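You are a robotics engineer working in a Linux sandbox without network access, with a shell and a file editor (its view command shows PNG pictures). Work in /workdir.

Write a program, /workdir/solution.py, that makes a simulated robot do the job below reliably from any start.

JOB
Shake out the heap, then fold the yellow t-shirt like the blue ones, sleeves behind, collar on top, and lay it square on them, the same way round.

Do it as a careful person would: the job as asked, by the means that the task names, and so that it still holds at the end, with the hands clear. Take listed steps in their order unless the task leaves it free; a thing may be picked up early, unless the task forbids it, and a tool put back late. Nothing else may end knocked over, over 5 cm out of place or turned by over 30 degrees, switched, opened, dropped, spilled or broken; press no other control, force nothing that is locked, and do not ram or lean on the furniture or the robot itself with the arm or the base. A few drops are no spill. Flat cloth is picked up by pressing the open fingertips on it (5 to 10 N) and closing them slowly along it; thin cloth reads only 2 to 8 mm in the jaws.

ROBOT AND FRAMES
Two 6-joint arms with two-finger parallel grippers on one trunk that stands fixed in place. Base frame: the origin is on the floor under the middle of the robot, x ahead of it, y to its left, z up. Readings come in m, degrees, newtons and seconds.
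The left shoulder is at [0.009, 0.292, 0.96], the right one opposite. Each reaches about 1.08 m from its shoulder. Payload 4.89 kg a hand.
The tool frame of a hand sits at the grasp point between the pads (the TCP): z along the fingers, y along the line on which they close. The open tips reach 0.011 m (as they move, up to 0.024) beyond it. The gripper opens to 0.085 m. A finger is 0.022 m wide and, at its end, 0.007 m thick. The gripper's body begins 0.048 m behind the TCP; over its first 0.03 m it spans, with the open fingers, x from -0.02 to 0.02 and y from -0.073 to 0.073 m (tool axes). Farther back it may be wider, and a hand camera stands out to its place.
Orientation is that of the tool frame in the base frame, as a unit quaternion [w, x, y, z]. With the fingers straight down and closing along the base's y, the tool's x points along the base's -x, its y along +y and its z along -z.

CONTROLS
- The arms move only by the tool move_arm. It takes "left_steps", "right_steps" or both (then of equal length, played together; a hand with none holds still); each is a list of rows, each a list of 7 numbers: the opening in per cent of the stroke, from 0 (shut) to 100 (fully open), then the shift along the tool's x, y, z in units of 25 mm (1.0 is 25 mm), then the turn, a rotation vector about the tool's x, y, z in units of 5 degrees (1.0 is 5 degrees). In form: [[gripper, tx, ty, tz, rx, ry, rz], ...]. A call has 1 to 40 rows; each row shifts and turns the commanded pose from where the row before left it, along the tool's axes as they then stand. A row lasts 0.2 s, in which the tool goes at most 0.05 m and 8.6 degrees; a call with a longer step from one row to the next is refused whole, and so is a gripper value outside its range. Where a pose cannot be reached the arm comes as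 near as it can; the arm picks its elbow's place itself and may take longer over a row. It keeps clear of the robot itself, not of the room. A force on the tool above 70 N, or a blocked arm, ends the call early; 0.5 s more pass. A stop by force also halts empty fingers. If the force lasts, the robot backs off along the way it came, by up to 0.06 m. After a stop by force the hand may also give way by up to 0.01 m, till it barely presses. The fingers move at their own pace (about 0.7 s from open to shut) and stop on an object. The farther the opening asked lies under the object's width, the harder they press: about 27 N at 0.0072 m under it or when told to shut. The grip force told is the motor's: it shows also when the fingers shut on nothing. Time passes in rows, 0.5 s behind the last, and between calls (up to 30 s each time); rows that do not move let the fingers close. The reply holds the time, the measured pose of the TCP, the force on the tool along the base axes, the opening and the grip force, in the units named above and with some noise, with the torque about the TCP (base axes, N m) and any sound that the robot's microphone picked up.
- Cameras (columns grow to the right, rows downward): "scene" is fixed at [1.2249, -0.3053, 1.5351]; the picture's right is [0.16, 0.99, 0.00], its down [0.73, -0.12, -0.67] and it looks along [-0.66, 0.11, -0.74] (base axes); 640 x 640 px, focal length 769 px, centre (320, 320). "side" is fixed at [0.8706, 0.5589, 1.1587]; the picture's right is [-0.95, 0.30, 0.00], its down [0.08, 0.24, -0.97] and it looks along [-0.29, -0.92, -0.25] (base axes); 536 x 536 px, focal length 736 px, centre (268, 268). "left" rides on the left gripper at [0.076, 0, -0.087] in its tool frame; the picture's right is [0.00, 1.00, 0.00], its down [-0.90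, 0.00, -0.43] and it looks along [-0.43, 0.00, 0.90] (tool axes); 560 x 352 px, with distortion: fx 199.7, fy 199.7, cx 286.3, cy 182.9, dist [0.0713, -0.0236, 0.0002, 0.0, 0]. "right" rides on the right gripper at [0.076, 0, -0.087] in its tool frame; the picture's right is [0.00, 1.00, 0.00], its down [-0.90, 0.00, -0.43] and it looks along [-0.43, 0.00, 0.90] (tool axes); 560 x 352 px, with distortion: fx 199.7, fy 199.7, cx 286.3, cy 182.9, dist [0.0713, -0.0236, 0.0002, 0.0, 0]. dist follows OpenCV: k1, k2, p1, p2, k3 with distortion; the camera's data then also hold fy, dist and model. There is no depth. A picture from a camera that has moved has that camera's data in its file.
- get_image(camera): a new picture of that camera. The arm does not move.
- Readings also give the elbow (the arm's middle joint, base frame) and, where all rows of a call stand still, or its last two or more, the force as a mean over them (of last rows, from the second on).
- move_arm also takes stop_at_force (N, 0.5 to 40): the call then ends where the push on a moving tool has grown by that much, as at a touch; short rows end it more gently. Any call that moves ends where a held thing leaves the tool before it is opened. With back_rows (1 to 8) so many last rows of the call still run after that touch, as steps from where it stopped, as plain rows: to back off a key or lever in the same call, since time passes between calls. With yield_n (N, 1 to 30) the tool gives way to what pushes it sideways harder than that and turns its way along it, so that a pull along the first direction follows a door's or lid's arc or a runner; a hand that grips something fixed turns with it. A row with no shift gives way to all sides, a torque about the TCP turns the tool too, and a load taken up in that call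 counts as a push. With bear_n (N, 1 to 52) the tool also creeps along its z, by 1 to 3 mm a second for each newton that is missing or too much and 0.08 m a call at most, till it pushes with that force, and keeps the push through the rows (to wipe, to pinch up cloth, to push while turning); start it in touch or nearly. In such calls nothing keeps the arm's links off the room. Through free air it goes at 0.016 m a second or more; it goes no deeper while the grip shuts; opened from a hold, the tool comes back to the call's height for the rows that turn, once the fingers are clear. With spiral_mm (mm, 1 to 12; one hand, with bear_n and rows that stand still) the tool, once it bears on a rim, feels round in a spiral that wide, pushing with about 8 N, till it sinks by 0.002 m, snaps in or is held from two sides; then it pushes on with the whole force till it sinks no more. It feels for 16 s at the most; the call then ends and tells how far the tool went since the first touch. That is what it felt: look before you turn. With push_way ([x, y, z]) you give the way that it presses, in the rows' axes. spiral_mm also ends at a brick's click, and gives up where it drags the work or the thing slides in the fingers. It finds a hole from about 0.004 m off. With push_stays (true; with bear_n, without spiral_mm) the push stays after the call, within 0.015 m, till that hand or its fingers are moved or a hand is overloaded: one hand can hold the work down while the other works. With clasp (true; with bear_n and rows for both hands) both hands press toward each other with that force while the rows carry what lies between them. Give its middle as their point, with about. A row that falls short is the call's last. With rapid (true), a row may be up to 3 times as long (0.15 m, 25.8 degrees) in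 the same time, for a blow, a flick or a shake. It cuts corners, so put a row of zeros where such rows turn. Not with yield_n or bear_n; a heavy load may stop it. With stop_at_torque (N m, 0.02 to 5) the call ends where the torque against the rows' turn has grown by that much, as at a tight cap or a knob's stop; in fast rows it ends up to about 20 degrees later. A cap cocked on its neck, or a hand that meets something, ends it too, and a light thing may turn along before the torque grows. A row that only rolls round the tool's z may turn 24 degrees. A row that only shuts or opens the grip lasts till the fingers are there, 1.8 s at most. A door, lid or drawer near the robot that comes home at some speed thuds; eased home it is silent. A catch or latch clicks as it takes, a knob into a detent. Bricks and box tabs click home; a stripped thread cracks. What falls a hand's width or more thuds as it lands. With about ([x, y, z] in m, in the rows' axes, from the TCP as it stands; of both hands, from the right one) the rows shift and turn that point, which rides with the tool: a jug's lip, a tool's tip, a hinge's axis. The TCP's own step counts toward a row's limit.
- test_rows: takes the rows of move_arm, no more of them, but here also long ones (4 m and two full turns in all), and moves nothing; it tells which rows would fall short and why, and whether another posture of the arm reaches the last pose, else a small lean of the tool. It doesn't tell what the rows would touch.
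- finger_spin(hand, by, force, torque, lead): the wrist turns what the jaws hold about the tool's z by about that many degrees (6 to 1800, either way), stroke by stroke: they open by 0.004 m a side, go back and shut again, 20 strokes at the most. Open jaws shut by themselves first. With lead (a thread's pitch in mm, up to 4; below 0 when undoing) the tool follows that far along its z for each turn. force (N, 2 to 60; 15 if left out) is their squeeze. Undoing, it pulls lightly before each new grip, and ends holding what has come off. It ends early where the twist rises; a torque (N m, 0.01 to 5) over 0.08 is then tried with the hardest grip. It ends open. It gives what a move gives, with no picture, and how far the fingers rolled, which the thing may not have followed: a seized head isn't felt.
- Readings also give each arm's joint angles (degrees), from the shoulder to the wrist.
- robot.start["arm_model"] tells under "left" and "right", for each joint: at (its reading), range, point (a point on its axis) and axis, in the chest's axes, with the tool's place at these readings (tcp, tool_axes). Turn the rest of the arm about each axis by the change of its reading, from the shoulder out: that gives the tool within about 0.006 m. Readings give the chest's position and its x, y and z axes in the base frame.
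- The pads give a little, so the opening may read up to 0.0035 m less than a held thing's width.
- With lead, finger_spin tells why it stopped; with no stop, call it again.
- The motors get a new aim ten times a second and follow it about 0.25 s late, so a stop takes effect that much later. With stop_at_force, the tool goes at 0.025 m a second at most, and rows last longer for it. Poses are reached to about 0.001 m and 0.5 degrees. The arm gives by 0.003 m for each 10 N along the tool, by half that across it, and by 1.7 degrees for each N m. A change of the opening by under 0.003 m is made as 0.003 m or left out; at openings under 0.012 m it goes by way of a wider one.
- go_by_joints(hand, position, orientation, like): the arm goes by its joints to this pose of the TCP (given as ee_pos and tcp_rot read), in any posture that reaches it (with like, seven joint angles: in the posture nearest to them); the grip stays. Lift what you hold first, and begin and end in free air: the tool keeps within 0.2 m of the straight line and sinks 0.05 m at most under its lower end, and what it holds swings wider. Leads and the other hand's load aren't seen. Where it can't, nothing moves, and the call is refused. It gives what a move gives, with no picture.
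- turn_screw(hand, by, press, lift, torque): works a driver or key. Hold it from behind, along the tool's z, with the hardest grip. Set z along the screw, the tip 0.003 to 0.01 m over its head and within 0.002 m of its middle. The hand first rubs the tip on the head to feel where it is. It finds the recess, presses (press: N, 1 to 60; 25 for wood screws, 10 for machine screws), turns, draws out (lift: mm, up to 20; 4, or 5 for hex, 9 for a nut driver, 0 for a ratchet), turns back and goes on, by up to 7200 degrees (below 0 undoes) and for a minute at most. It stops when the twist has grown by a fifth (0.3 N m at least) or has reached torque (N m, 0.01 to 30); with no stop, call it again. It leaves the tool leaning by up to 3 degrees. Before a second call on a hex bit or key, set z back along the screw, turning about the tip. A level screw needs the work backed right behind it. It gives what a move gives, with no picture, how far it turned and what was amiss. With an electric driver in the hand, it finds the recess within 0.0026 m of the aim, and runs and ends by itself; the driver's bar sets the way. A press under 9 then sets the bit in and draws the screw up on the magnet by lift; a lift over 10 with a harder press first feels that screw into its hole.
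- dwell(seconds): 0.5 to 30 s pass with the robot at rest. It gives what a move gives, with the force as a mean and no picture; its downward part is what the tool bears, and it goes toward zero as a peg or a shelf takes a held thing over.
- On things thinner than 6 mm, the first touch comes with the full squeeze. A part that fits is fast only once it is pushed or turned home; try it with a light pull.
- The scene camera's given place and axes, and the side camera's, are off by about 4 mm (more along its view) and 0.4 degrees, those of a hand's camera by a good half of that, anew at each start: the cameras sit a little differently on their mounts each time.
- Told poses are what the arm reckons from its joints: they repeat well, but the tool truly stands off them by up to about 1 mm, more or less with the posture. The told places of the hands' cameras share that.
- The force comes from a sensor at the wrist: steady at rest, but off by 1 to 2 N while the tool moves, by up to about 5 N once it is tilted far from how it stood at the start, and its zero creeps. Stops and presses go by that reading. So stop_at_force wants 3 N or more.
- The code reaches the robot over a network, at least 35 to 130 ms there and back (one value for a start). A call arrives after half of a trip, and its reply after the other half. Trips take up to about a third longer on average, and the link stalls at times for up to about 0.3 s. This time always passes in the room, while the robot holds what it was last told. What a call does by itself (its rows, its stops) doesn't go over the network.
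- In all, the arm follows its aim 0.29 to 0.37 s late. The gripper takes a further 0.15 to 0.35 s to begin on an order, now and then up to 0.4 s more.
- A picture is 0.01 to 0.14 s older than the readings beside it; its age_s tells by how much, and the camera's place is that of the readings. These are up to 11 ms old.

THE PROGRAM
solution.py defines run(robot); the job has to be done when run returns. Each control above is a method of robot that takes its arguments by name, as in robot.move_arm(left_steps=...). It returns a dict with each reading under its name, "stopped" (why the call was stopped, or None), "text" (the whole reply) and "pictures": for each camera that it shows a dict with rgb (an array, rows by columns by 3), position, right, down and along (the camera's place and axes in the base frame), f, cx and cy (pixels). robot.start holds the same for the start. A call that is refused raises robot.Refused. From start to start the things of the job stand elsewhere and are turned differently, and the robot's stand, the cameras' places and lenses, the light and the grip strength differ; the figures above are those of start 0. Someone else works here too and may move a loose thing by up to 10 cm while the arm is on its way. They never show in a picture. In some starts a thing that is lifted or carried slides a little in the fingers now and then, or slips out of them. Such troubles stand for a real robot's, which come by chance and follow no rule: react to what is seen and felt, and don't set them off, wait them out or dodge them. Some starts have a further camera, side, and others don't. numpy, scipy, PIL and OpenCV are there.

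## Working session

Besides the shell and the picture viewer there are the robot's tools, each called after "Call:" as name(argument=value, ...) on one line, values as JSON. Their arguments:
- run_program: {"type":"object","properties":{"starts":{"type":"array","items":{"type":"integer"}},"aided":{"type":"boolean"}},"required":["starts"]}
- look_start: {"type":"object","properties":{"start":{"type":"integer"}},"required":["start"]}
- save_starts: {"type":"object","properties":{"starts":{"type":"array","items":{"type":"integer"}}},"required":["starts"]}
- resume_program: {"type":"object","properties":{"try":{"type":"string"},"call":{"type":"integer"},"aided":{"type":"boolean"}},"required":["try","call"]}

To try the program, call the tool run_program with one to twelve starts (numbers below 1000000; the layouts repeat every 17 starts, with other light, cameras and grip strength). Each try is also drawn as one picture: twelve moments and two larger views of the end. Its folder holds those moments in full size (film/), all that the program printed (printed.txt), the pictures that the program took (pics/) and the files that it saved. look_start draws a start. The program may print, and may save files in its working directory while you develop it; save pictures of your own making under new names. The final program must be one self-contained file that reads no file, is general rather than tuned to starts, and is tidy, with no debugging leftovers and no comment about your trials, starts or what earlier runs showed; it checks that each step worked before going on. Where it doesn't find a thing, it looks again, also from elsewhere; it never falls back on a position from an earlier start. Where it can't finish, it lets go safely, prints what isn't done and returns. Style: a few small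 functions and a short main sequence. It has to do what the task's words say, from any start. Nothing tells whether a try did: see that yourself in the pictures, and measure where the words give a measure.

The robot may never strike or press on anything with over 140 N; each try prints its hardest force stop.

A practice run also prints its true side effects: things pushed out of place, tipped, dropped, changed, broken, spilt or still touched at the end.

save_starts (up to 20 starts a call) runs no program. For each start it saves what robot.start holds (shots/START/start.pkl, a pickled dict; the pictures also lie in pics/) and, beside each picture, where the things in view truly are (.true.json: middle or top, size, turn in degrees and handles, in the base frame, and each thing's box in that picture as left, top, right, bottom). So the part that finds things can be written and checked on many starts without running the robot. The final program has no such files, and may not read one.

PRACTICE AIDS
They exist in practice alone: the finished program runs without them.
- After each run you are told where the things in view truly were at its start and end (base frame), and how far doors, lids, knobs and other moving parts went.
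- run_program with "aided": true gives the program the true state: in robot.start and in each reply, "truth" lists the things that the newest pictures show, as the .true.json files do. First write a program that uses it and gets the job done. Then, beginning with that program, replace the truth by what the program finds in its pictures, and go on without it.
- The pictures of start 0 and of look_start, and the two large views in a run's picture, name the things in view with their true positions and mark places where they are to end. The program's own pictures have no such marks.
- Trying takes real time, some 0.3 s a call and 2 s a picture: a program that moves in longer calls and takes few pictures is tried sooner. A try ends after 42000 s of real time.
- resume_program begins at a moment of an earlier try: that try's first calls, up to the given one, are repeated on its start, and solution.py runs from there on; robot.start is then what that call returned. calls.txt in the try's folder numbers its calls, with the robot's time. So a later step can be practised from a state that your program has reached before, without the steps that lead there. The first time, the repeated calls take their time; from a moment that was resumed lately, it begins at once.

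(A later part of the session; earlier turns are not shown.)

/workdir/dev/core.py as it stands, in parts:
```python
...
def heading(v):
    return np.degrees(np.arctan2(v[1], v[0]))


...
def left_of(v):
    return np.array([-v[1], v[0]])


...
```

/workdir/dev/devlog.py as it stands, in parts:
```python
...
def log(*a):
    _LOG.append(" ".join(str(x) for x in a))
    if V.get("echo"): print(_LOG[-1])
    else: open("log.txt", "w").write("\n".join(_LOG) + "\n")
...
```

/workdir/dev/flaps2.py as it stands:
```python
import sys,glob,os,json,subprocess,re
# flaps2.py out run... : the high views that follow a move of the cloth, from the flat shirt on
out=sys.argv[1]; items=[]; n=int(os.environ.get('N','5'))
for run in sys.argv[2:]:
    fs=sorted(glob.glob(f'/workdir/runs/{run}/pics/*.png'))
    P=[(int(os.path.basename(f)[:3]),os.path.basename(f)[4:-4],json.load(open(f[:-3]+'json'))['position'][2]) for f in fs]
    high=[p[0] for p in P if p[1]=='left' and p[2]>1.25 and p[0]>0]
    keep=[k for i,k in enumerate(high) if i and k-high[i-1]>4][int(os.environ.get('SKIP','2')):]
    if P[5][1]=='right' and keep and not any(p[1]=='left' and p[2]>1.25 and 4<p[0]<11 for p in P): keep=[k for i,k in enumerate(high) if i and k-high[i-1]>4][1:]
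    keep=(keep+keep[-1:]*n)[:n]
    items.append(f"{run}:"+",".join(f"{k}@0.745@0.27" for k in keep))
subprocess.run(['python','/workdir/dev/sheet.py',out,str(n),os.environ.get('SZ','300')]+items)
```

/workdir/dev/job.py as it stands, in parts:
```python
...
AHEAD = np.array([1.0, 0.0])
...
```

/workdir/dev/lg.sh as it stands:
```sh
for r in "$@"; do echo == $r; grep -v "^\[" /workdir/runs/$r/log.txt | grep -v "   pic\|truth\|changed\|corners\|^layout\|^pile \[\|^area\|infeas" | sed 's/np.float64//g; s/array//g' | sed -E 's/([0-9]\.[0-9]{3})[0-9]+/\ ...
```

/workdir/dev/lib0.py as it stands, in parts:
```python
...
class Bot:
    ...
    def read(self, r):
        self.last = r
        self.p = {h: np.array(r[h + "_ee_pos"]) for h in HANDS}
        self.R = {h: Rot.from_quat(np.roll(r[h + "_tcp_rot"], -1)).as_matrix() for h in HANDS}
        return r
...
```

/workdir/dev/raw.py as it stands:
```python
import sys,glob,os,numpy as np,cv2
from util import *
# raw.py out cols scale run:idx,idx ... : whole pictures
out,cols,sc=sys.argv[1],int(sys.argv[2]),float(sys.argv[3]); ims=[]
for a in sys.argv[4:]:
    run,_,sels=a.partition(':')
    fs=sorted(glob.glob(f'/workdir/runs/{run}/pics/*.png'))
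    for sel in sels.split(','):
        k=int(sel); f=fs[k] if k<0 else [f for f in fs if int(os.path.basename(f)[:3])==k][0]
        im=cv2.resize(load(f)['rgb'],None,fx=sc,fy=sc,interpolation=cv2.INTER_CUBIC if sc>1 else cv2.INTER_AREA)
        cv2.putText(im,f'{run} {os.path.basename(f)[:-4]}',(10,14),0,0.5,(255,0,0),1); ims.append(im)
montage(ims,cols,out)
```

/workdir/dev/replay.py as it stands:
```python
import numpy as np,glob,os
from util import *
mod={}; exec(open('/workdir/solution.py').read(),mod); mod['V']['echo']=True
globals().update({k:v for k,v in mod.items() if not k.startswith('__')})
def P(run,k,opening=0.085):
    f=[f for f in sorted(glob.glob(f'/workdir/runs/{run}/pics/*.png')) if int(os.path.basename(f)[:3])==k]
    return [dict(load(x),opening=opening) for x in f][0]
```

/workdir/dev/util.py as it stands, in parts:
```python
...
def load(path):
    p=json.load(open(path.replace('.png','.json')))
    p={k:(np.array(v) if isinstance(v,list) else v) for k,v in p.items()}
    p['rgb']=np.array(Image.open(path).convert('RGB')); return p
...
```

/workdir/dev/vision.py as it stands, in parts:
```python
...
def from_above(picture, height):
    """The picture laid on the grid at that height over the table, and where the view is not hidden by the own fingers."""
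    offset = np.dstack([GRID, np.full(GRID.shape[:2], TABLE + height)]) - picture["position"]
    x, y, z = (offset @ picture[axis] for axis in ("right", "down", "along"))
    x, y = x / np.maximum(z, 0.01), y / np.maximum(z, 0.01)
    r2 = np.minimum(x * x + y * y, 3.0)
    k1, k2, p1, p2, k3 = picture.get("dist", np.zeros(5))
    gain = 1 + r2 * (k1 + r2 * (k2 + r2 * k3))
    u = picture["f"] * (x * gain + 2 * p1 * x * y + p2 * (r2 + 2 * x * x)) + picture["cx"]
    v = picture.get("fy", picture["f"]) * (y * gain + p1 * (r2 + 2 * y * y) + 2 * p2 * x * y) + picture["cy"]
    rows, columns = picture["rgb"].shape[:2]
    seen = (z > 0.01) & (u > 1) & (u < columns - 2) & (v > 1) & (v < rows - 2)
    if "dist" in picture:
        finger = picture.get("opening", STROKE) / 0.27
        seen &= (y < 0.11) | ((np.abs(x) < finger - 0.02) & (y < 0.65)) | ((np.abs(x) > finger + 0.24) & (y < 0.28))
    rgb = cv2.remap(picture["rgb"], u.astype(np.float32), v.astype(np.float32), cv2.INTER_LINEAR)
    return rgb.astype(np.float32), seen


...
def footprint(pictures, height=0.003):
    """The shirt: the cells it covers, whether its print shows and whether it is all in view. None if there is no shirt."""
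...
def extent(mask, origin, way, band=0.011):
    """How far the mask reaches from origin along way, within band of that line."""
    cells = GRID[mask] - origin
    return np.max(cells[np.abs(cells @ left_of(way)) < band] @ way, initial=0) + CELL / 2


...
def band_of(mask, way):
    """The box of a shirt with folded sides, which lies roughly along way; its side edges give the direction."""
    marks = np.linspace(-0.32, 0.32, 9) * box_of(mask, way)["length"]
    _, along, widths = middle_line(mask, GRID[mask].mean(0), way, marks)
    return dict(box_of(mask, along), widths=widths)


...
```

View /tmp/a.png

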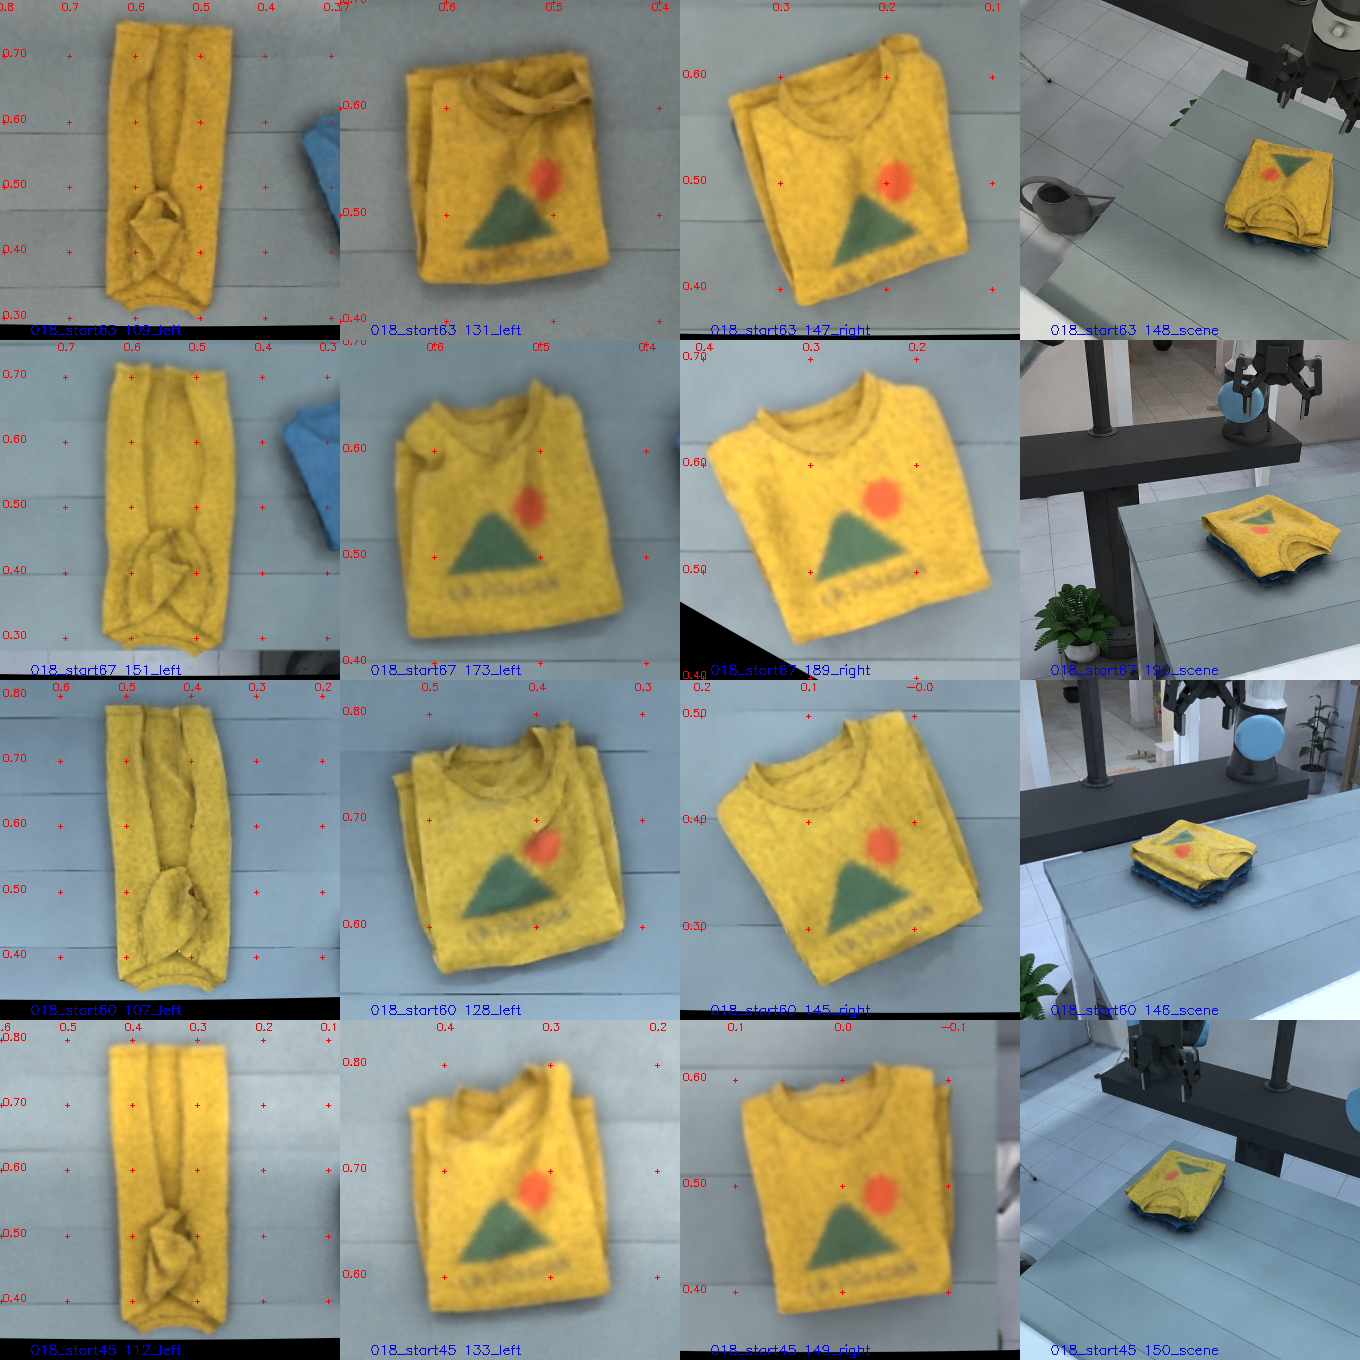

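```bash
cd /workdir; for r in 63 67; do echo == $r; awk '/^band/{f=1} f' runs/018_start$r/log.txt | grep -v "truth\|changed\|^band\|   pic\|^packet\|^pile\|infeas\|sides" | sed -E 's/([0-9]\.[0-9]{3})[0-9]+/\1/g; s/^\[ *[0-9]+s/[/' | cut -c1-170; done; ls runs/018_start63/pics | grep png | tail -14 | tr '\n' ' ';  ls runs/018_start67/pics | grep png | tail -14 | tr '\n' ' '; ls runs/018_start63/film
```

```text
== 63
[  151.9] 20r l:[0.33, 0.635, 0.821] y-93 l[6, 0] w54.2 F[-0.1, 0.0, 0.6] r:[0.326, 0.484, 0.827] y127 l[-10, 24] w54.2 F[-0.7, -1.3, 1.0] 
[  153.9]  4r l:[0.33, 0.635, 0.742] y-93 l[6, 0] w54.2 F[-0.8, 0.3, 0.8] r:[0.324, 0.485, 0.747] y127 l[-10, 24] w54.2 F[-0.1, -1.5, 0.7] 
[  155.8]  6r l:[0.354, 0.634, 0.744] y-93 l[6, 0] w4.6 F[-2.5, 0.4, 6.4] r:[0.344, 0.5, 0.747] y127 l[-10, 24] w2.8 F[-1.7, -2.1, 4.5] 
top limit 0.604 excess 0.157 pull 0.009
[  158.6]  9r l:[0.346, 0.633, 0.976] y-93 l[0, 0] w3.5 F[-0.8, -0.3, -0.8] r:[0.333, 0.501, 0.976] y127 l[0, 24] w2.8 F[-0.8, -1.4, 0.2] 
[  161.2]  9r l:[0.482, 0.627, 0.793] y-93 l[0, 0] w3.5 F[-0.7, 0.4, 0.5] r:[0.471, 0.493, 0.794] y127 l[12, 18] w2.8 F[-1.0, -0.9, 0.8] 
[  162.7]  2r l:[0.43, 0.625, 0.794] y-93 l[0, 0] w3.5 F[-0.2, -0.2, 0.3] r:[0.419, 0.491, 0.794] y127 l[0, 18] w2.8 F[0.0, -0.7, 0.5] 
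hem seen from [0.425 0.559] ends [0.177 0.176]
[  164.5]  3r l:[0.507, 0.618, 0.809] y-93 l[0, 0] w3.5 F[-0.7, 0.0, 0.0] r:[0.495, 0.485, 0.808] y127 l[12, 18] w2.8 F[-0.4, -1.0, 0.3] 
hem seen from [0.502 0.553] ends [0.099 0.1  ]
[  166.8]  5r l:[0.606, 0.606, 0.757] y-93 l[0, 0] w4.6 F[-1.2, 0.0, 1.9] r:[0.594, 0.473, 0.757] y127 l[12, 30] w2.8 F[-1.2, -1.4, 2.5] 
[  169.0]  7r l:[0.637, 0.605, 0.816] y-93 l[0, 0] w22.4 F[-0.5, 0.1, 0.0] r:[0.626, 0.472, 0.817] y127 l[12, 36] w22.0 F[-0.7, -1.5, 0.7] 
[  173.2] 17r l:[0.45, 0.801, 1.099] y0 l[0, 0] w85.1 F[-0.2, -0.2, -0.3] r:[0.558, 0.239, 1.043] y0 l[-4, 0] w85.1 F[0.2, -0.3, 0.1] 
[  177.1] 14r l:[0.567, 0.544, 1.074] y-0 l[-2, 0] w85.1 F[-0.5, 0.3, 0.3] r:[0.447, -0.35, 1.099] y0 l[0, 0] w85.1 F[-0.3, -0.3, 0.3] 
[  182.2] 19r l:[0.45, 0.601, 0.824] y-85 l[6, 0] w39.2 F[0.2, 0.1, 0.4] r:[0.462, 0.483, 0.829] y95 l[4, 20] w38.8 F[-0.2, -1.6, 0.9] 
[  184.1]  4r l:[0.449, 0.601, 0.746] y-85 l[6, 0] w39.2 F[-0.3, 0.3, 1.9] r:[0.46, 0.482, 0.75] y95 l[4, 20] w39.2 F[-0.3, -1.2, 2.6] 
[  186.8]  6r l:[0.466, 0.602, 0.747] y-85 l[6, 0] w7.7 F[-2.6, -0.7, 7.2] r:[0.477, 0.484, 0.75] y95 l[4, 20] w7.7 F[-0.9, -0.5, 5.6] 
[  189.0]  7r l:[0.566, 0.61, 1.012] y-85 l[0, 0] w7.3 F[-0.6, -0.8, -0.6] r:[0.576, 0.492, 1.014] y95 l[24, 36] w7.3 F[-0.6, -0.8, 0.4] 
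[  191.9]  6r l:[0.634, 0.352, 1.003] y-70 l[0, 0] w7.3 F[-0.5, -0.6, -0.8] r:[0.674, 0.239, 1.002] y110 l[6, 6] w7.3 F[-0.6, 0.5, 0.5] 
[  195.6]  8r l:[0.517, 0.307, 0.906] y-70 l[0, 0] w7.3 F[-0.1, 0.0, -0.5] r:[0.559, 0.197, 0.905] y110 l[-6, 0] w6.6 F[-0.2, 0.6, 0.3] 
[  197.9]  7r l:[0.423, 0.273, 0.799] y-70 l[0, 0] w7.3 F[-0.3, 0.0, 0.3] r:[0.466, 0.163, 0.799] y110 l[-6, 0] w6.6 F[1.0, 0.4, 1.5] 
[  200.1]  7r l:[0.394, 0.263, 0.859] y-70 l[0, 0] w30.1 F[-0.6, 0.0, -0.4] r:[0.437, 0.153, 0.858] y110 l[-6, 0] w30.1 F[-0.1, -0.6, -0.3] 
[  203.9] 15r l:[0.449, 0.799, 1.1] y0 l[0, 0] w85.1 F[-0.7, -0.3, -0.2] r:[0.551, 0.238, 1.044] y-0 l[-3, 0] w85.1 F[-0.7, -0.5, 0.0] 
== 67
[  194.8] 21r l:[0.301, 0.617, 0.823] y-71 l[0, 0] w43.7 F[-1.1, 0.4, 0.3] r:[0.293, 0.474, 0.827] y129 l[-18, 30] w42.7 F[-0.6, 1.6, -0.7] 
[  196.8]  4r l:[0.3, 0.614, 0.743] y-71 l[6, 2] w43.7 F[-0.5, 0.3, 0.2] r:[0.296, 0.475, 0.748] y129 l[-18, 30] w42.7 F[-0.2, 1.5, -0.7] 
[  199.6]  6r l:[0.319, 0.621, 0.743] y-71 l[6, 2] w2.9 F[-0.1, 1.6, 8.3] r:[0.309, 0.491, 0.748] y129 l[-18, 30] w3.6 F[-2.3, 0.4, 7.8] 
top limit 0.604 excess 0.122 pull 0.0
[  202.6]  9r l:[0.319, 0.62, 0.951] y-71 l[0, 0] w2.9 F[-0.6, -0.1, -0.8] r:[0.31, 0.49, 0.948] y129 l[-6, 18] w3.6 F[-0.2, 1.3, -1.1] 
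[  205.2]  9r l:[0.432, 0.617, 0.794] y-71 l[0, 0] w2.9 F[-0.8, -0.2, 0.3] r:[0.422, 0.488, 0.791] y129 l[0, 18] w3.6 F[-0.2, 1.4, -0.7] 
[  206.3]  2r l:[0.43, 0.608, 0.795] y-71 l[0, -6] w2.9 F[0.1, -0.1, 0.0] r:[0.421, 0.479, 0.794] y129 l[6, 12] w3.6 F[-0.1, 1.6, -0.8] 
hem seen from [0.425 0.543] ends [0.178 0.166]
[  208.9]  3r l:[0.502, 0.611, 0.809] y-71 l[0, 0] w2.9 F[0.1, 0.4, 0.2] r:[0.492, 0.481, 0.809] y129 l[12, 18] w3.6 F[-0.2, 2.0, -1.2] 
hem seen from [0.497 0.545] ends [0.102 0.096]
[  211.0]  5r l:[0.6, 0.608, 0.757] y-71 l[0, 0] w2.9 F[-0.6, 0.3, 1.0] r:[0.591, 0.479, 0.757] y129 l[12, 30] w3.6 F[-0.6, 2.4, 0.0] 
[  214.1]  7r l:[0.632, 0.607, 0.817] y-71 l[0, 0] w21.6 F[-1.3, 0.3, 0.2] r:[0.622, 0.479, 0.817] y129 l[24, 30] w22.3 F[0.1, 2.9, -1.4] 
[  219.1] 21r l:[0.451, 0.799, 1.1] y0 l[0, 0] w84.7 F[0.4, 0.4, 0.1] r:[0.598, 0.231, 1.042] y-30 l[-3, 4] w85.2 F[-0.5, 0.2, -0.1] 
[  222.9] 14r l:[0.561, 0.544, 1.075] y0 l[-2, 0] w84.7 F[-0.8, 1.1, 0.2] r:[0.452, -0.349, 1.099] y0 l[0, 0] w85.2 F[-0.5, 0.2, -0.3] 
[  228.0] 19r l:[0.437, 0.591, 0.825] y-92 l[6, 0] w40.1 F[0.7, 0.3, -0.1] r:[0.452, 0.473, 0.827] y88 l[7, 15] w40.3 F[-0.2, 1.2, -0.3] 
[  229.9]  4r l:[0.438, 0.591, 0.747] y-92 l[6, 0] w40.1 F[-0.1, 0.5, 1.4] r:[0.455, 0.472, 0.749] y88 l[7, 15] w40.3 F[0.3, 1.5, 0.0] 
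[  233.1]  6r l:[0.456, 0.59, 0.748] y-92 l[6, 0] w6.5 F[-1.7, -0.2, 7.4] r:[0.475, 0.473, 0.748] y88 l[7, 15] w7.2 F[1.0, 3.6, 8.9] 
[  235.2]  7r l:[0.55, 0.602, 0.99] y-92 l[0, 0] w6.5 F[0.4, -0.4, -1.1] r:[0.568, 0.485, 0.987] y88 l[18, 33] w6.7 F[-0.1, 3.4, -1.5] 
[  237.7]  7r l:[0.683, 0.381, 1.015] y-78 l[0, 0] w6.5 F[-0.2, 0.3, 0.0] r:[0.731, 0.274, 1.013] y102 l[18, 12] w6.5 F[-0.6, 1.9, -1.0] 
[  240.5]  8r l:[0.562, 0.333, 0.914] y-78 l[0, 0] w6.5 F[0.8, -0.2, 0.1] r:[0.611, 0.224, 0.914] y102 l[-2, 4] w6.5 F[-0.5, 0.9, -0.1] 
[  242.6]  7r l:[0.461, 0.292, 0.799] y-78 l[0, 0] w6.5 F[0.6, 0.1, 0.5] r:[0.51, 0.182, 0.799] y102 l[-6, 0] w6.5 F[-0.4, 0.6, 0.5] 
[  244.8]  7r l:[0.433, 0.28, 0.859] y-78 l[0, 0] w30.5 F[-0.2, 0.0, -0.1] r:[0.483, 0.171, 0.859] y102 l[-6, 0] w30.5 F[-0.5, -0.2, -0.1] 
[  249.0] 17r l:[0.451, 0.8, 1.1] y0 l[0, 0] w85.2 F[-0.2, 0.1, 0.1] r:[0.59, 0.231, 1.043] y-30 l[-2, 3] w84.7 F[-0.4, 0.6, -0.6] 
112_left.png 113_right.png 120_left.png 121_right.png 123_left.png 124_right.png 129_right.png 131_left.png 133_left.png 134_right.png 140_left.png 141_right.png 147_right.png 148_scene.png 154_left.png 155_right.png 162_left.png 163_right.png 165_left.png 166_right.png 171_right.png 173_left.png 175_left.png 176_right.png 182_left.png 183_right.png 189_right.png 190_scene.png 00_0s.png
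01_18s.png
02_29s.png
03_46s.png
04_70s.png
05_82s.png
06_101s.png
07_112s.png
08_134s.png
09_161s.png
10_182s.png
11_204s.png
```

```bash
cd /workdir/dev; cat > packets.py <<'E'
from replay import *
import sys,re,json
for d in sorted(sum([glob.glob(f'/workdir/runs/{p}_start*') for p in sys.argv[1:]],[])):
    run=os.path.basename(d); T=open(d+'/log.txt').read()
    if '\npacket' not in T: continue
    fs=sorted(glob.glob(d+'/pics/*.png'))
    Q=[(int(os.path.basename(f)[:3]),os.path.basename(f)[4:-4],json.load(open(f[:-3]+'json'))['position'][2]) for f in fs]
    high=[p[0] for p in Q if p[1]=='left' and p[2]>1.25 and p[0]>0]
    mid=[p[0] for p in Q if p[1]=='left' and 1.17<p[2]<1.21 and p[0]>high[-1]]
    if not mid: continue
    s=footprint([P(run,high[-1])])['mask']; b=band_of(s,AHEAD)
    k=footprint([P(run,mid[-1])],0.012)['mask']; c=band_of(k,AHEAD)
    def endang(m,b,sg):
        v=np.linspace(-0.06,0.06,7); e=[extent(m,b['middle']+x*left_of(b['along']),sg*b['along'],0.006) for x in v]
        return -sg*np.degrees(np.arctan(np.polyfit(v,e,1)[0]))+heading(b['along'])
    after=T[T.rindex('\nband'):]; L=[l for l in after.split('\n') if l.startswith('[')]
    w=re.findall(r'w(\d+\.\d)',L[2]); y=re.findall(r' y(-?\d+)',L[2])
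    ex=re.search(r'excess (\S+) pull (\S+)',after)
    fold=c['middle']-c['length']/2*c['along']; side=(fold-b['middle'])@left_of(b['along'])
    f=footprint([P(run,[p[0] for p in Q if p[1]=='right'][-1])],0.058)['mask']; g=band_of(f,AHEAD)
    print(run,'L%2d'%(int(run[9:])%17),f"y{b['middle'][1]:.2f} strip {heading(b['along']):5.1f} hem {endang(s,b,1):5.1f} top {endang(s,b,-1):5.1f} w{b['width']:.3f} | packet {heading(c['along']):5.1f} fold {endang(k,c,-1):5.1f} foldside {side:6.3f} w{c['width']:.3f} | final w{g['width']:.3f} fold-axis {endang(f,g,-1)-heading(g['along']):5.1f} | grips",w,y, ex and [round(float(x),2) for x in ex.groups()])
E
python3 packets.py 017 018
```

```text
017_start35 L 1 y0.47 strip  -7.1 hem  -7.3 top  -5.0 w0.198 | packet  -4.0 fold  -5.0 foldside -0.012 w0.206 | final w0.212 fold-axis  -0.1 | grips ['3.5', '2.9'] ['-97', '103'] [0.09, 0.07]
017_start36 L 2 y0.42 strip  -4.1 hem  -4.0 top  -4.4 w0.188 | packet  -2.7 fold  -1.2 foldside -0.004 w0.197 | final w0.211 fold-axis   4.6 | grips ['3.2', '4.1'] ['-94', '86'] [0.04, 0.04]
017_start38 L 4 y0.33 strip   1.6 hem  -1.6 top   0.2 w0.198 | packet   0.6 fold  -0.6 foldside -0.000 w0.198 | final w0.194 fold-axis  -0.3 | grips ['6.7', '3.9'] ['-78', '92'] [0.03, 0.03]
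017_start39 L 5 y0.49 strip   0.8 hem   7.4 top   1.6 w0.182 | packet   7.0 fold   9.9 foldside -0.025 w0.187 | final w0.223 fold-axis  11.8 | grips ['3.6', '4.3'] ['-89', '91'] [0.15, 0.07]
017_start41 L 7 y0.19 strip  -0.7 hem  -5.1 top  -2.5 w0.189 | packet  -1.4 fold   1.6 foldside -0.012 w0.198 | final w0.206 fold-axis  -2.7 | grips ['5.7', '5.3'] ['-91', '89'] [0.05, 0.05]
017_start43 L 9 y0.43 strip   3.1 hem  -0.7 top   1.9 w0.195 | packet  11.1 fold  12.9 foldside -0.035 w0.201 | final w0.222 fold-axis   8.1 | grips ['3.2', '3.8'] ['-87', '93'] [0.05, 0.05]
017_start44 L10 y0.20 strip  -2.6 hem  -3.8 top  -4.9 w0.189 | packet  -0.2 fold   1.0 foldside -0.012 w0.196 | final w0.199 fold-axis   0.6 | grips ['3.2', '6.1'] ['-93', '87'] [0.03, 0.03]
017_start47 L13 y0.33 strip  -1.2 hem   1.0 top  -4.7 w0.188 | packet  -2.2 fold   3.9 foldside -0.007 w0.198 | final w0.210 fold-axis   4.0 | grips ['2.9', '4.8'] ['-91', '89'] [0.04, 0.04]
017_start49 L15 y0.19 strip  -2.0 hem  -0.8 top  -3.6 w0.192 | packet  -0.6 fold  -1.3 foldside -0.008 w0.193 | final w0.199 fold-axis   1.8 | grips ['2.9', '3.8'] ['-92', '88'] [0.03, 0.03]
018_start42 L 8 y0.46 strip   0.9 hem   3.3 top   1.0 w0.186 | packet   8.6 fold   8.0 foldside -0.008 w0.185 | final w0.184 fold-axis  -0.7 | grips ['2.9', '4.7'] ['-89', '91'] [0.1, 0.06]
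018_start45 L11 y0.34 strip   1.8 hem  -1.6 top  -0.6 w0.182 | packet   4.3 fold   5.9 foldside -0.009 w0.181 | final w0.192 fold-axis   2.4 | grips ['3.6', '4.0'] ['-88', '92'] [0.04, 0.04]
018_start48 L14 y0.41 strip   2.7 hem   2.8 top   0.6 w0.182 | packet   7.3 fold  10.5 foldside -0.026 w0.195 | final w0.190 fold-axis  -2.9 | grips ['4.7', '7.2'] ['-87', '93'] [0.04, 0.04]
018_start51 L 0 y0.20 strip  -0.5 hem  -4.1 top  -2.3 w0.181 | packet   1.8 fold   1.1 foldside -0.002 w0.185 | final w0.186 fold-axis  -2.3 | grips ['3.1', '5.4'] ['-91', '89'] [0.04, 0.04]
018_start52 L 1 y0.49 strip   1.2 hem   4.2 top  -0.6 w0.179 | packet   7.7 fold   7.0 foldside -0.019 w0.179 | final w0.186 fold-axis  -1.1 | grips ['3.2', '4.0'] ['-89', '101'] [0.16, 0.06]
018_start56 L 5 y0.50 strip   4.7 hem   3.8 top   2.7 w0.173 | packet   9.2 fold   8.9 foldside -0.007 w0.174 | final w0.212 fold-axis   7.6 | grips ['3.8', '3.5'] ['-85', '105'] [0.15, 0.05]
018_start60 L 9 y0.43 strip   2.8 hem  -1.1 top   0.3 w0.184 | packet   8.1 fold  11.0 foldside -0.024 w0.199 | final w0.215 fold-axis   8.8 | grips ['5.9', '4.7'] ['-87', '93'] [0.05, 0.05]
018_start63 L12 y0.55 strip  -3.0 hem  -2.8 top  -5.5 w0.185 | packet   4.6 fold   5.5 foldside -0.021 w0.182 | final w0.198 fold-axis   7.7 | grips ['4.6', '2.8'] ['-93', '127'] [0.16, 0.01]
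018_start64 L13 y0.33 strip   0.2 hem   3.5 top  -3.9 w0.185 | packet   5.0 fold   3.7 foldside -0.022 w0.186 | final w0.194 fold-axis   1.2 | grips ['2.7', '4.7'] ['-90', '90'] [0.04, 0.04]
018_start67 L16 y0.54 strip  -1.3 hem  -5.3 top  -4.5 w0.199 | packet   7.5 fold   6.3 foldside -0.021 w0.201 | final w0.220 fold-axis   0.7 | grips ['2.9', '3.6'] ['-71', '129'] [0.12, 0.0]
```

```bash
cd /workdir/dev; N=8 SZ=330 python3 flaps2.py /tmp/b.png 018_start67; python3 - <<'E'
from PIL import Image
im=Image.open('/tmp/b.png'); w,h=im.size
o=Image.new('RGB',(w//2,h*2)); o.paste(im.crop((0,0,w//2,h)),(0,0)); o.paste(im.crop((w//2,0,w,h)),(0,h)); o.save('/tmp/b.png')
E
awk '/^fold in/{f=1} /^band/{f=0} f' ../runs/018_start67/log.txt | grep  "^fold\|w[2-9]\.[0-9] " | sed -E 's/([0-9]\.[0-9]{3})[0-9]+/\1/g; s/^\[ *[0-9]+s/[/' | cut -c1-100; python3 raw.py /tmp/a.png 2 1 018_start63:120,121,123,124
```

```text
fold in -1 0.3 hem [0.719 0.551] [-1.     0.008] beyond 0.130
[   84.0]  6r l:[0.425, 0.363, 0.746] y-0 l[10, 0] w3.1 F[0.4, -1.0, 7.3] 
[   87.2] 12r l:[0.42, 0.562, 0.759] y-0 l[0, 0] w3.1 F[0.1, -0.3, 0.5] 
fold in -1 0.022 hem [0.717 0.551] [-1.     0.008] beyond 0.042
[   99.7]  6r l:[0.695, 0.44, 0.744] y-0 l[0, 0] w4.1 F[-1.1, -1.9, 7.2] 
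[  101.8]  6r l:[0.694, 0.496, 0.752] y-0 l[0, 0] w3.6 F[-0.1, 0.0, 1.7] 
fold in -1 0.38 hem [0.721 0.55 ] [-1.     0.016] beyond 0.011
fold in -1 0.3 hem [0.721 0.549] [-1.     0.019] beyond 0.012
fold in -1 0.022 hem [0.721 0.549] [-1.     0.015] beyond -0.003
fold in 1 0.3 hem [0.721 0.55 ] [-1.     0.015] beyond 0.119
[  122.1]  6r l:[0.425, 0.74, 0.744] y-1 l[0, 0] w2.4 F[-0.6, 1.7, 6.1] 
[  125.3] 12r l:[0.419, 0.551, 0.759] y-1 l[0, 0] w2.4 F[-0.4, 0.5, 0.5] 
fold in 1 0.022 hem [0.719 0.545] [-1.    -0.019] beyond 0.026
[  138.0]  6r l:[0.695, 0.637, 0.745] y1 l[0, 0] w3.6 F[-0.4, 2.5, 5.4] 
[  140.0]  6r l:[0.695, 0.614, 0.751] y1 l[0, 0] w3.6 F[-0.5, 0.6, 0.4] 
fold in 1 0.38 hem [0.721 0.533] [-1.    0.02] beyond 0.019
[  152.7]  6r l:[0.344, 0.627, 0.744] y-1 l[0, 0] w3.6 F[0.2, 1.3, 6.7] 
[  154.7]  6r l:[0.342, 0.612, 0.759] y-1 l[0, 0] w3.6 F[0.4, 0.2, 0.1] 
fold in 1 0.3 hem [0.721 0.532] [-1.     0.022] beyond 0.018
[  167.1]  6r l:[0.422, 0.624, 0.745] y-1 l[0, 0] w3.1 F[0.8, 2.0, 6.0] 
[  169.1]  6r l:[0.423, 0.611, 0.759] y-1 l[0, 0] w3.1 F[-0.6, 1.0, 0.3] 
fold in 1 0.022 hem [0.717 0.533] [-1.     0.007] beyond 0.025
[  181.5]  6r l:[0.697, 0.627, 0.745] y-0 l[0, 0] w4.1 F[-0.6, 2.0, 6.2] 
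[  183.5]  6r l:[0.694, 0.602, 0.752] y-0 l[0, 0] w4.1 F[-0.9, 0.5, 1.3] 
```

View /tmp/b.png

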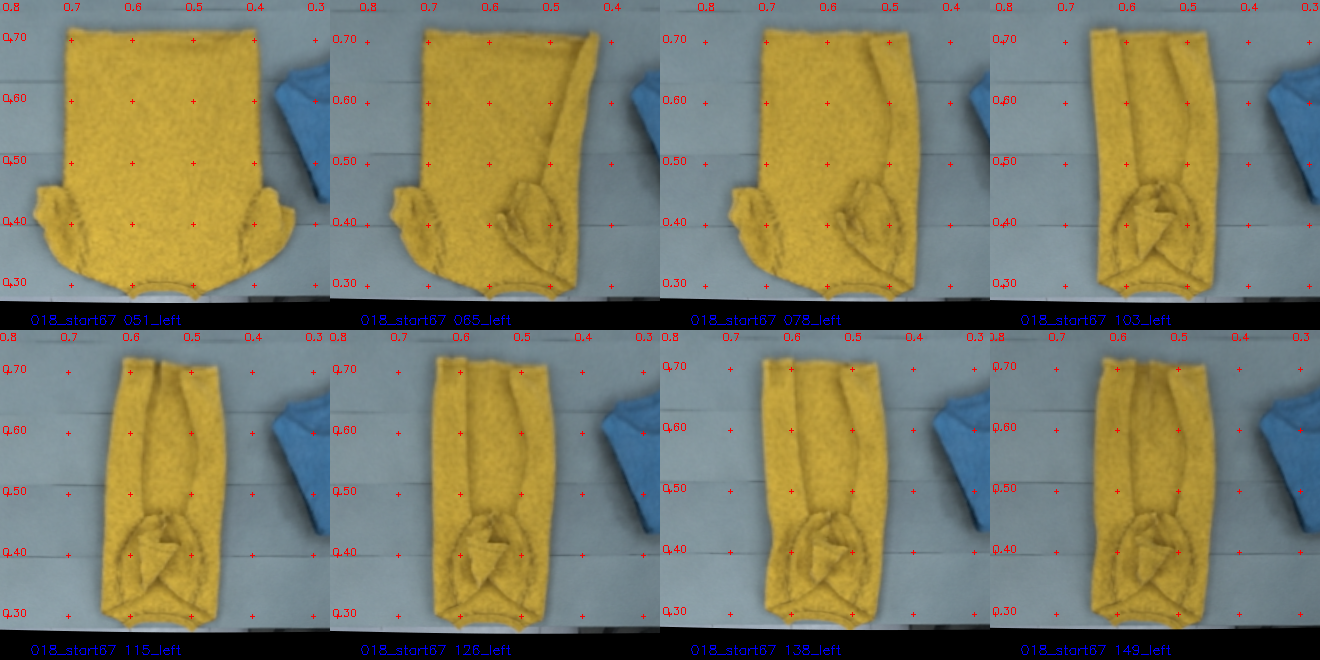

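View /tmp/a.png

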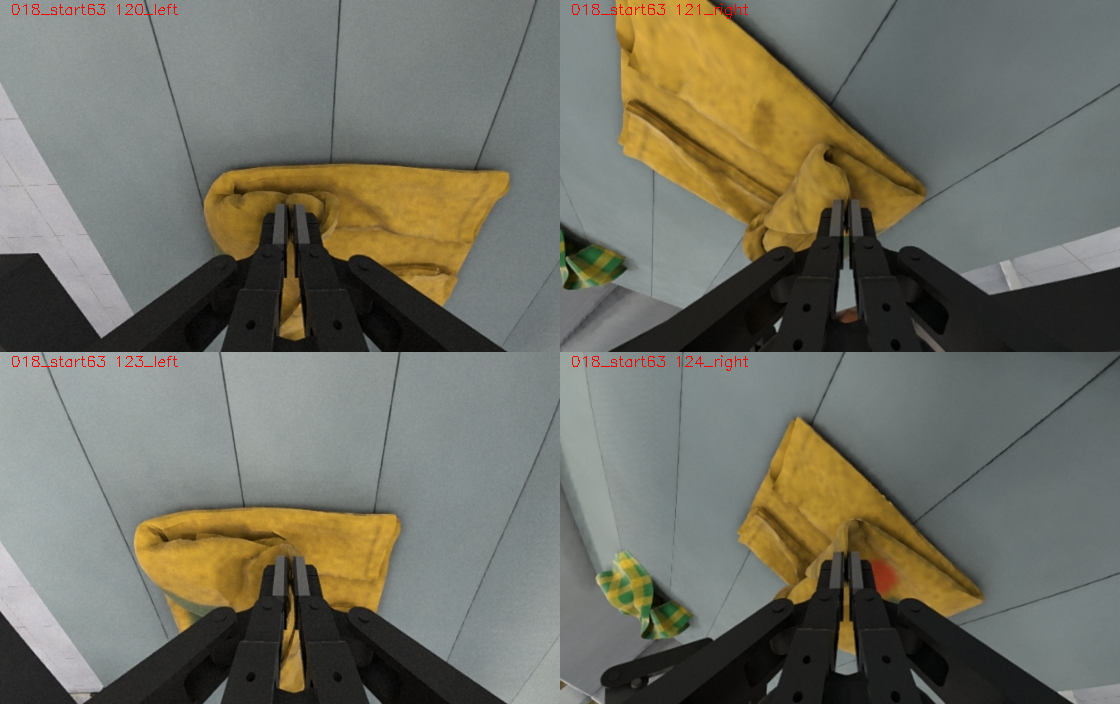

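```bash
cd /workdir/dev; python3 - <<'E'
import subprocess,glob,os,json
items=[]
for n in (51,42,48,52,56,64):
    run=f'018_start{n}'; fs=sorted(glob.glob(f'/workdir/runs/{run}/pics/*right.png')); items.append(f"{run}:{int(os.path.basename(fs[-1])[:3])}@0.797@0.15")
subprocess.run(['python3','sheet.py','/tmp/a.png','6','260']+items)
E
sh lg.sh 018_start37 018_start40 | grep -v "^flat\|^hem end" | cut -c1-150 | head -40; grep "^area\|^flat\|^missed\|^trouble" ../runs/018_start37/log.txt | sed -E 's/([0-9]\.[0-9]{3})[0-9]+/\1/g' | tr '\n' '|' | cut -c1-1500; N=14 SKIP=1 SZ=215 python3 flaps2.py /tmp/b.png 018_start37; N=14 SKIP=7 SZ=215 python3 flaps2.py /tmp/c.png 018_start40;  python3 - <<'E'
from PIL import Image
o=Image.new('RGB',(215*7,215*4))
for k,f in enumerate(('/tmp/b.png','/tmp/c.png')):
    im=Image.open(f); w,h=im.size
    o.paste(im.crop((0,0,w//2,h)),(0,2*k*h)); o.paste(im.crop((w//2,0,w,h)),(0,(2*k+1)*h))
o.save('/tmp/b.png')
E
```

```text
== 018_start37
wall 0.87
missed test drop
trouble the shirt would not lie flat
trouble the shirt would not lie flat
trouble the shirt would not lie flat
== 018_start40
wall 0.922
-1/0.3:0.130 -1/0.022:0.039 -1/0.38:0.002 -1/0.3:0.006 -1/0.022:-0.017 1/0.3:0.114 1/0.022:0.053 1/0.38:0.015 1/0.3:0.007 1/0.022:0.007 
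band {'middle': ([0.57 , 0.433]), 'along': ([0.998, 0.056]), 'length': (0.437), 'width': (0.187), 'widths': ([0.184, 0.182, 0.182, 0.186, 0.188, 0.188
trouble test restart
trouble an arm fell short of its goal
trouble the shirt would not lie flat
area 0.029 hem False|area 0.096 hem True|flat True [-1.  0.] 0.287 0.780|missed test drop|area 0.024 hem False|area 0.092 hem False|area 0.087 hem True|flat True [-0.921 -0.391] 0.337 0.740|area 0.130 hem True|flat True [-0.999  0.052] 0.457 0.980|area 0.131 hem True|flat True [-0.999  0.052] 0.449 0.983|area 0.131 hem True|flat True [-1.  0.] 0.440 0.983|trouble the shirt would not lie flat|area 0.132 hem False|area 0.095 hem True|flat True [-0.951  0.309] 0.327 0.729|area 0.128 hem True|flat True [-1.    -0.017] 0.417 0.989|area 0.126 hem False|area 0.103 hem False|area 0.106 hem False|area 0.100 hem True|flat True [-0.995  0.105] 0.328 0.891|area 0.104 hem False|trouble the shirt would not lie flat|area 0.101 hem False|area 0.100 hem False|area 0.100 hem False|area 0.102 hem False|area 0.104 hem False|area 0.100 hem False|area 0.092 hem True|flat True [-0.999 -0.052] 0.338 0.834|area 0.109 hem True|flat True [-1.  0.] 0.400 0.962|trouble the shirt would not lie flat|
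```

View /tmp/a.png

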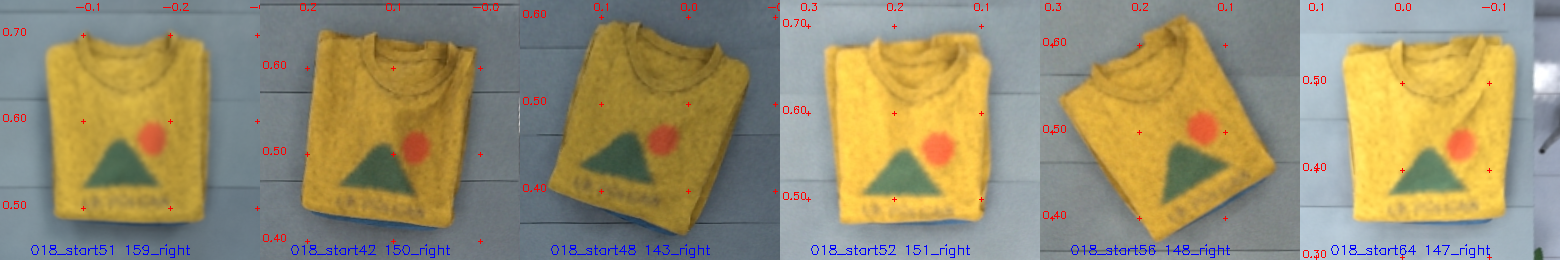

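View /tmp/b.png

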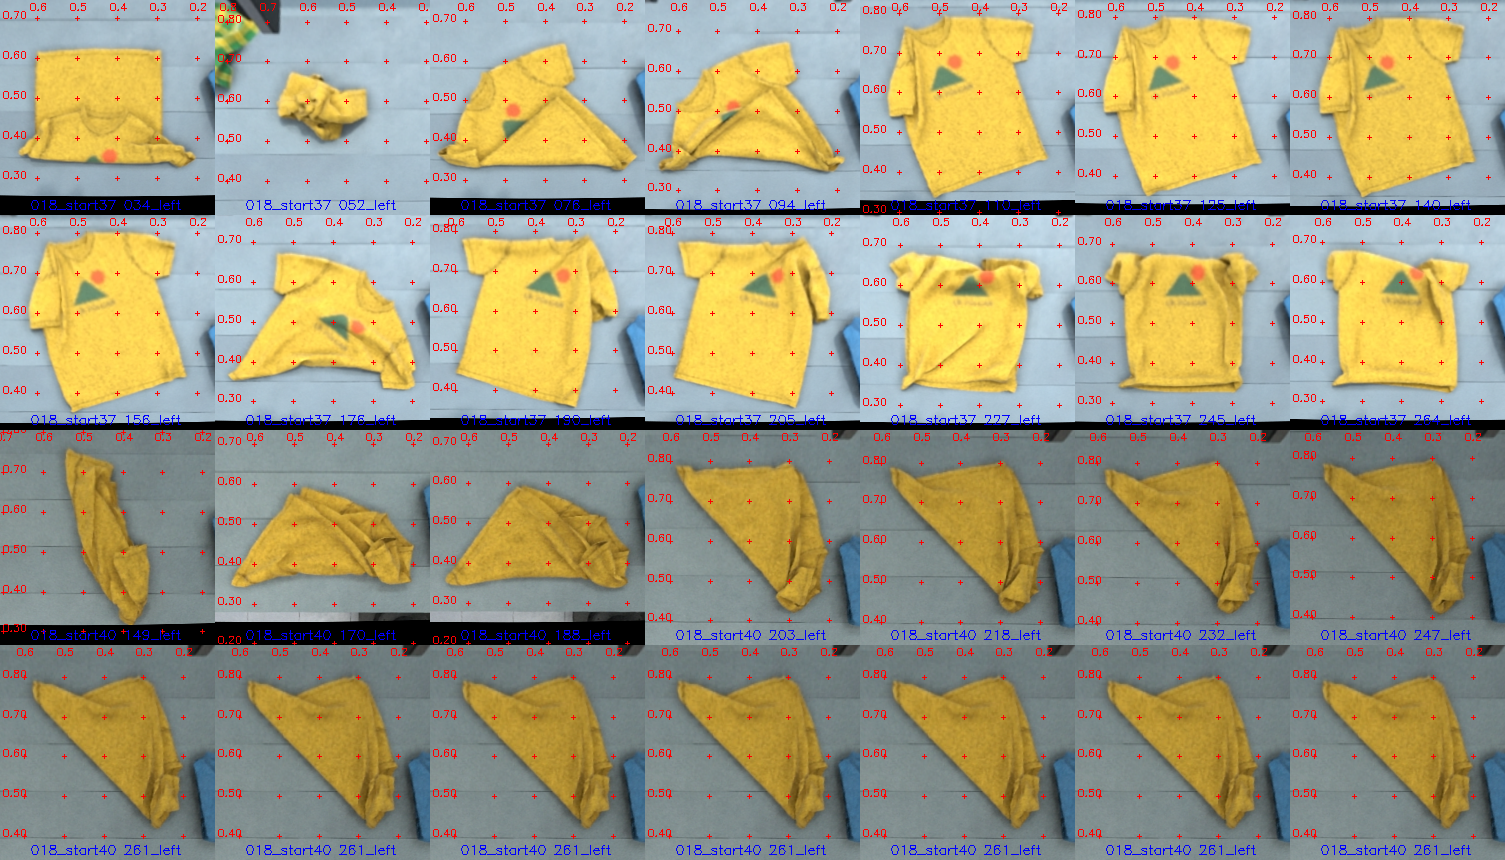

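```bash
cd /workdir; ls; ls dev; cat dev/variants.py; cat dev/build.sh; wc -l dev/*.py solution.py
```

```text
dev
pics
runs
shots
solution.py
start0
build.sh
core.py
devlog.py
ends.py
evalheap.py
evalhem.py
evalpile.py
exp1.py
exp2.py
exp3.py
flaps.py
flaps2.py
flats.py
heaps.py
job.py
kin.py
lg.sh
lib0.py
mock.py
mock2.py
mockall.py
old_core5.py
old_job1.py
old_job2.py
old_job3.py
old_job4.py
old_job5.py
old_skills1.py
old_skills3.py
old_skills4.py
old_skills5.py
old_vision4.py
old_vision5.py
packets.py
raw.py
reach.py
reach2.py
reach3.py
replay.py
sheet.py
skills.py
tops.py
util.py
variants.py
vision.py
VARIANTS={3: dict(drop=1, once=0), 6: dict(again=1, once=0)}
RESUME={}
cd /workdir/dev; cat core.py vision.py skills.py job.py devlog.py variants.py > ../solution.py
   248 dev/core.py
    28 dev/devlog.py
    11 dev/ends.py
    19 dev/evalheap.py
    13 dev/evalhem.py
    18 dev/evalpile.py
    21 dev/exp1.py
    56 dev/exp2.py
    34 dev/exp3.py
    10 dev/flaps.py
    12 dev/flaps2.py
    10 dev/flats.py
    15 dev/heaps.py
   292 dev/job.py
    28 dev/kin.py
   107 dev/lib0.py
    31 dev/mock.py
    73 dev/mock2.py
    12 dev/mockall.py
   239 dev/old_core5.py
   145 dev/old_job1.py
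   188 dev/old_job2.py
   220 dev/old_job3.py
   244 dev/old_job4.py
   252 dev/old_job5.py
    91 dev/old_skills1.py
   106 dev/old_skills3.py
   134 dev/old_skills4.py
   140 dev/old_skills5.py
   184 dev/old_vision4.py
   201 dev/old_vision5.py
    21 dev/packets.py
    12 dev/raw.py
    17 dev/reach.py
    13 dev/reach2.py
    27 dev/reach3.py
     7 dev/replay.py
    25 dev/sheet.py
   153 dev/skills.py
    26 dev/tops.py
    43 dev/util.py
     2 dev/variants.py
   216 dev/vision.py
   939 solution.py
  4683 total
```

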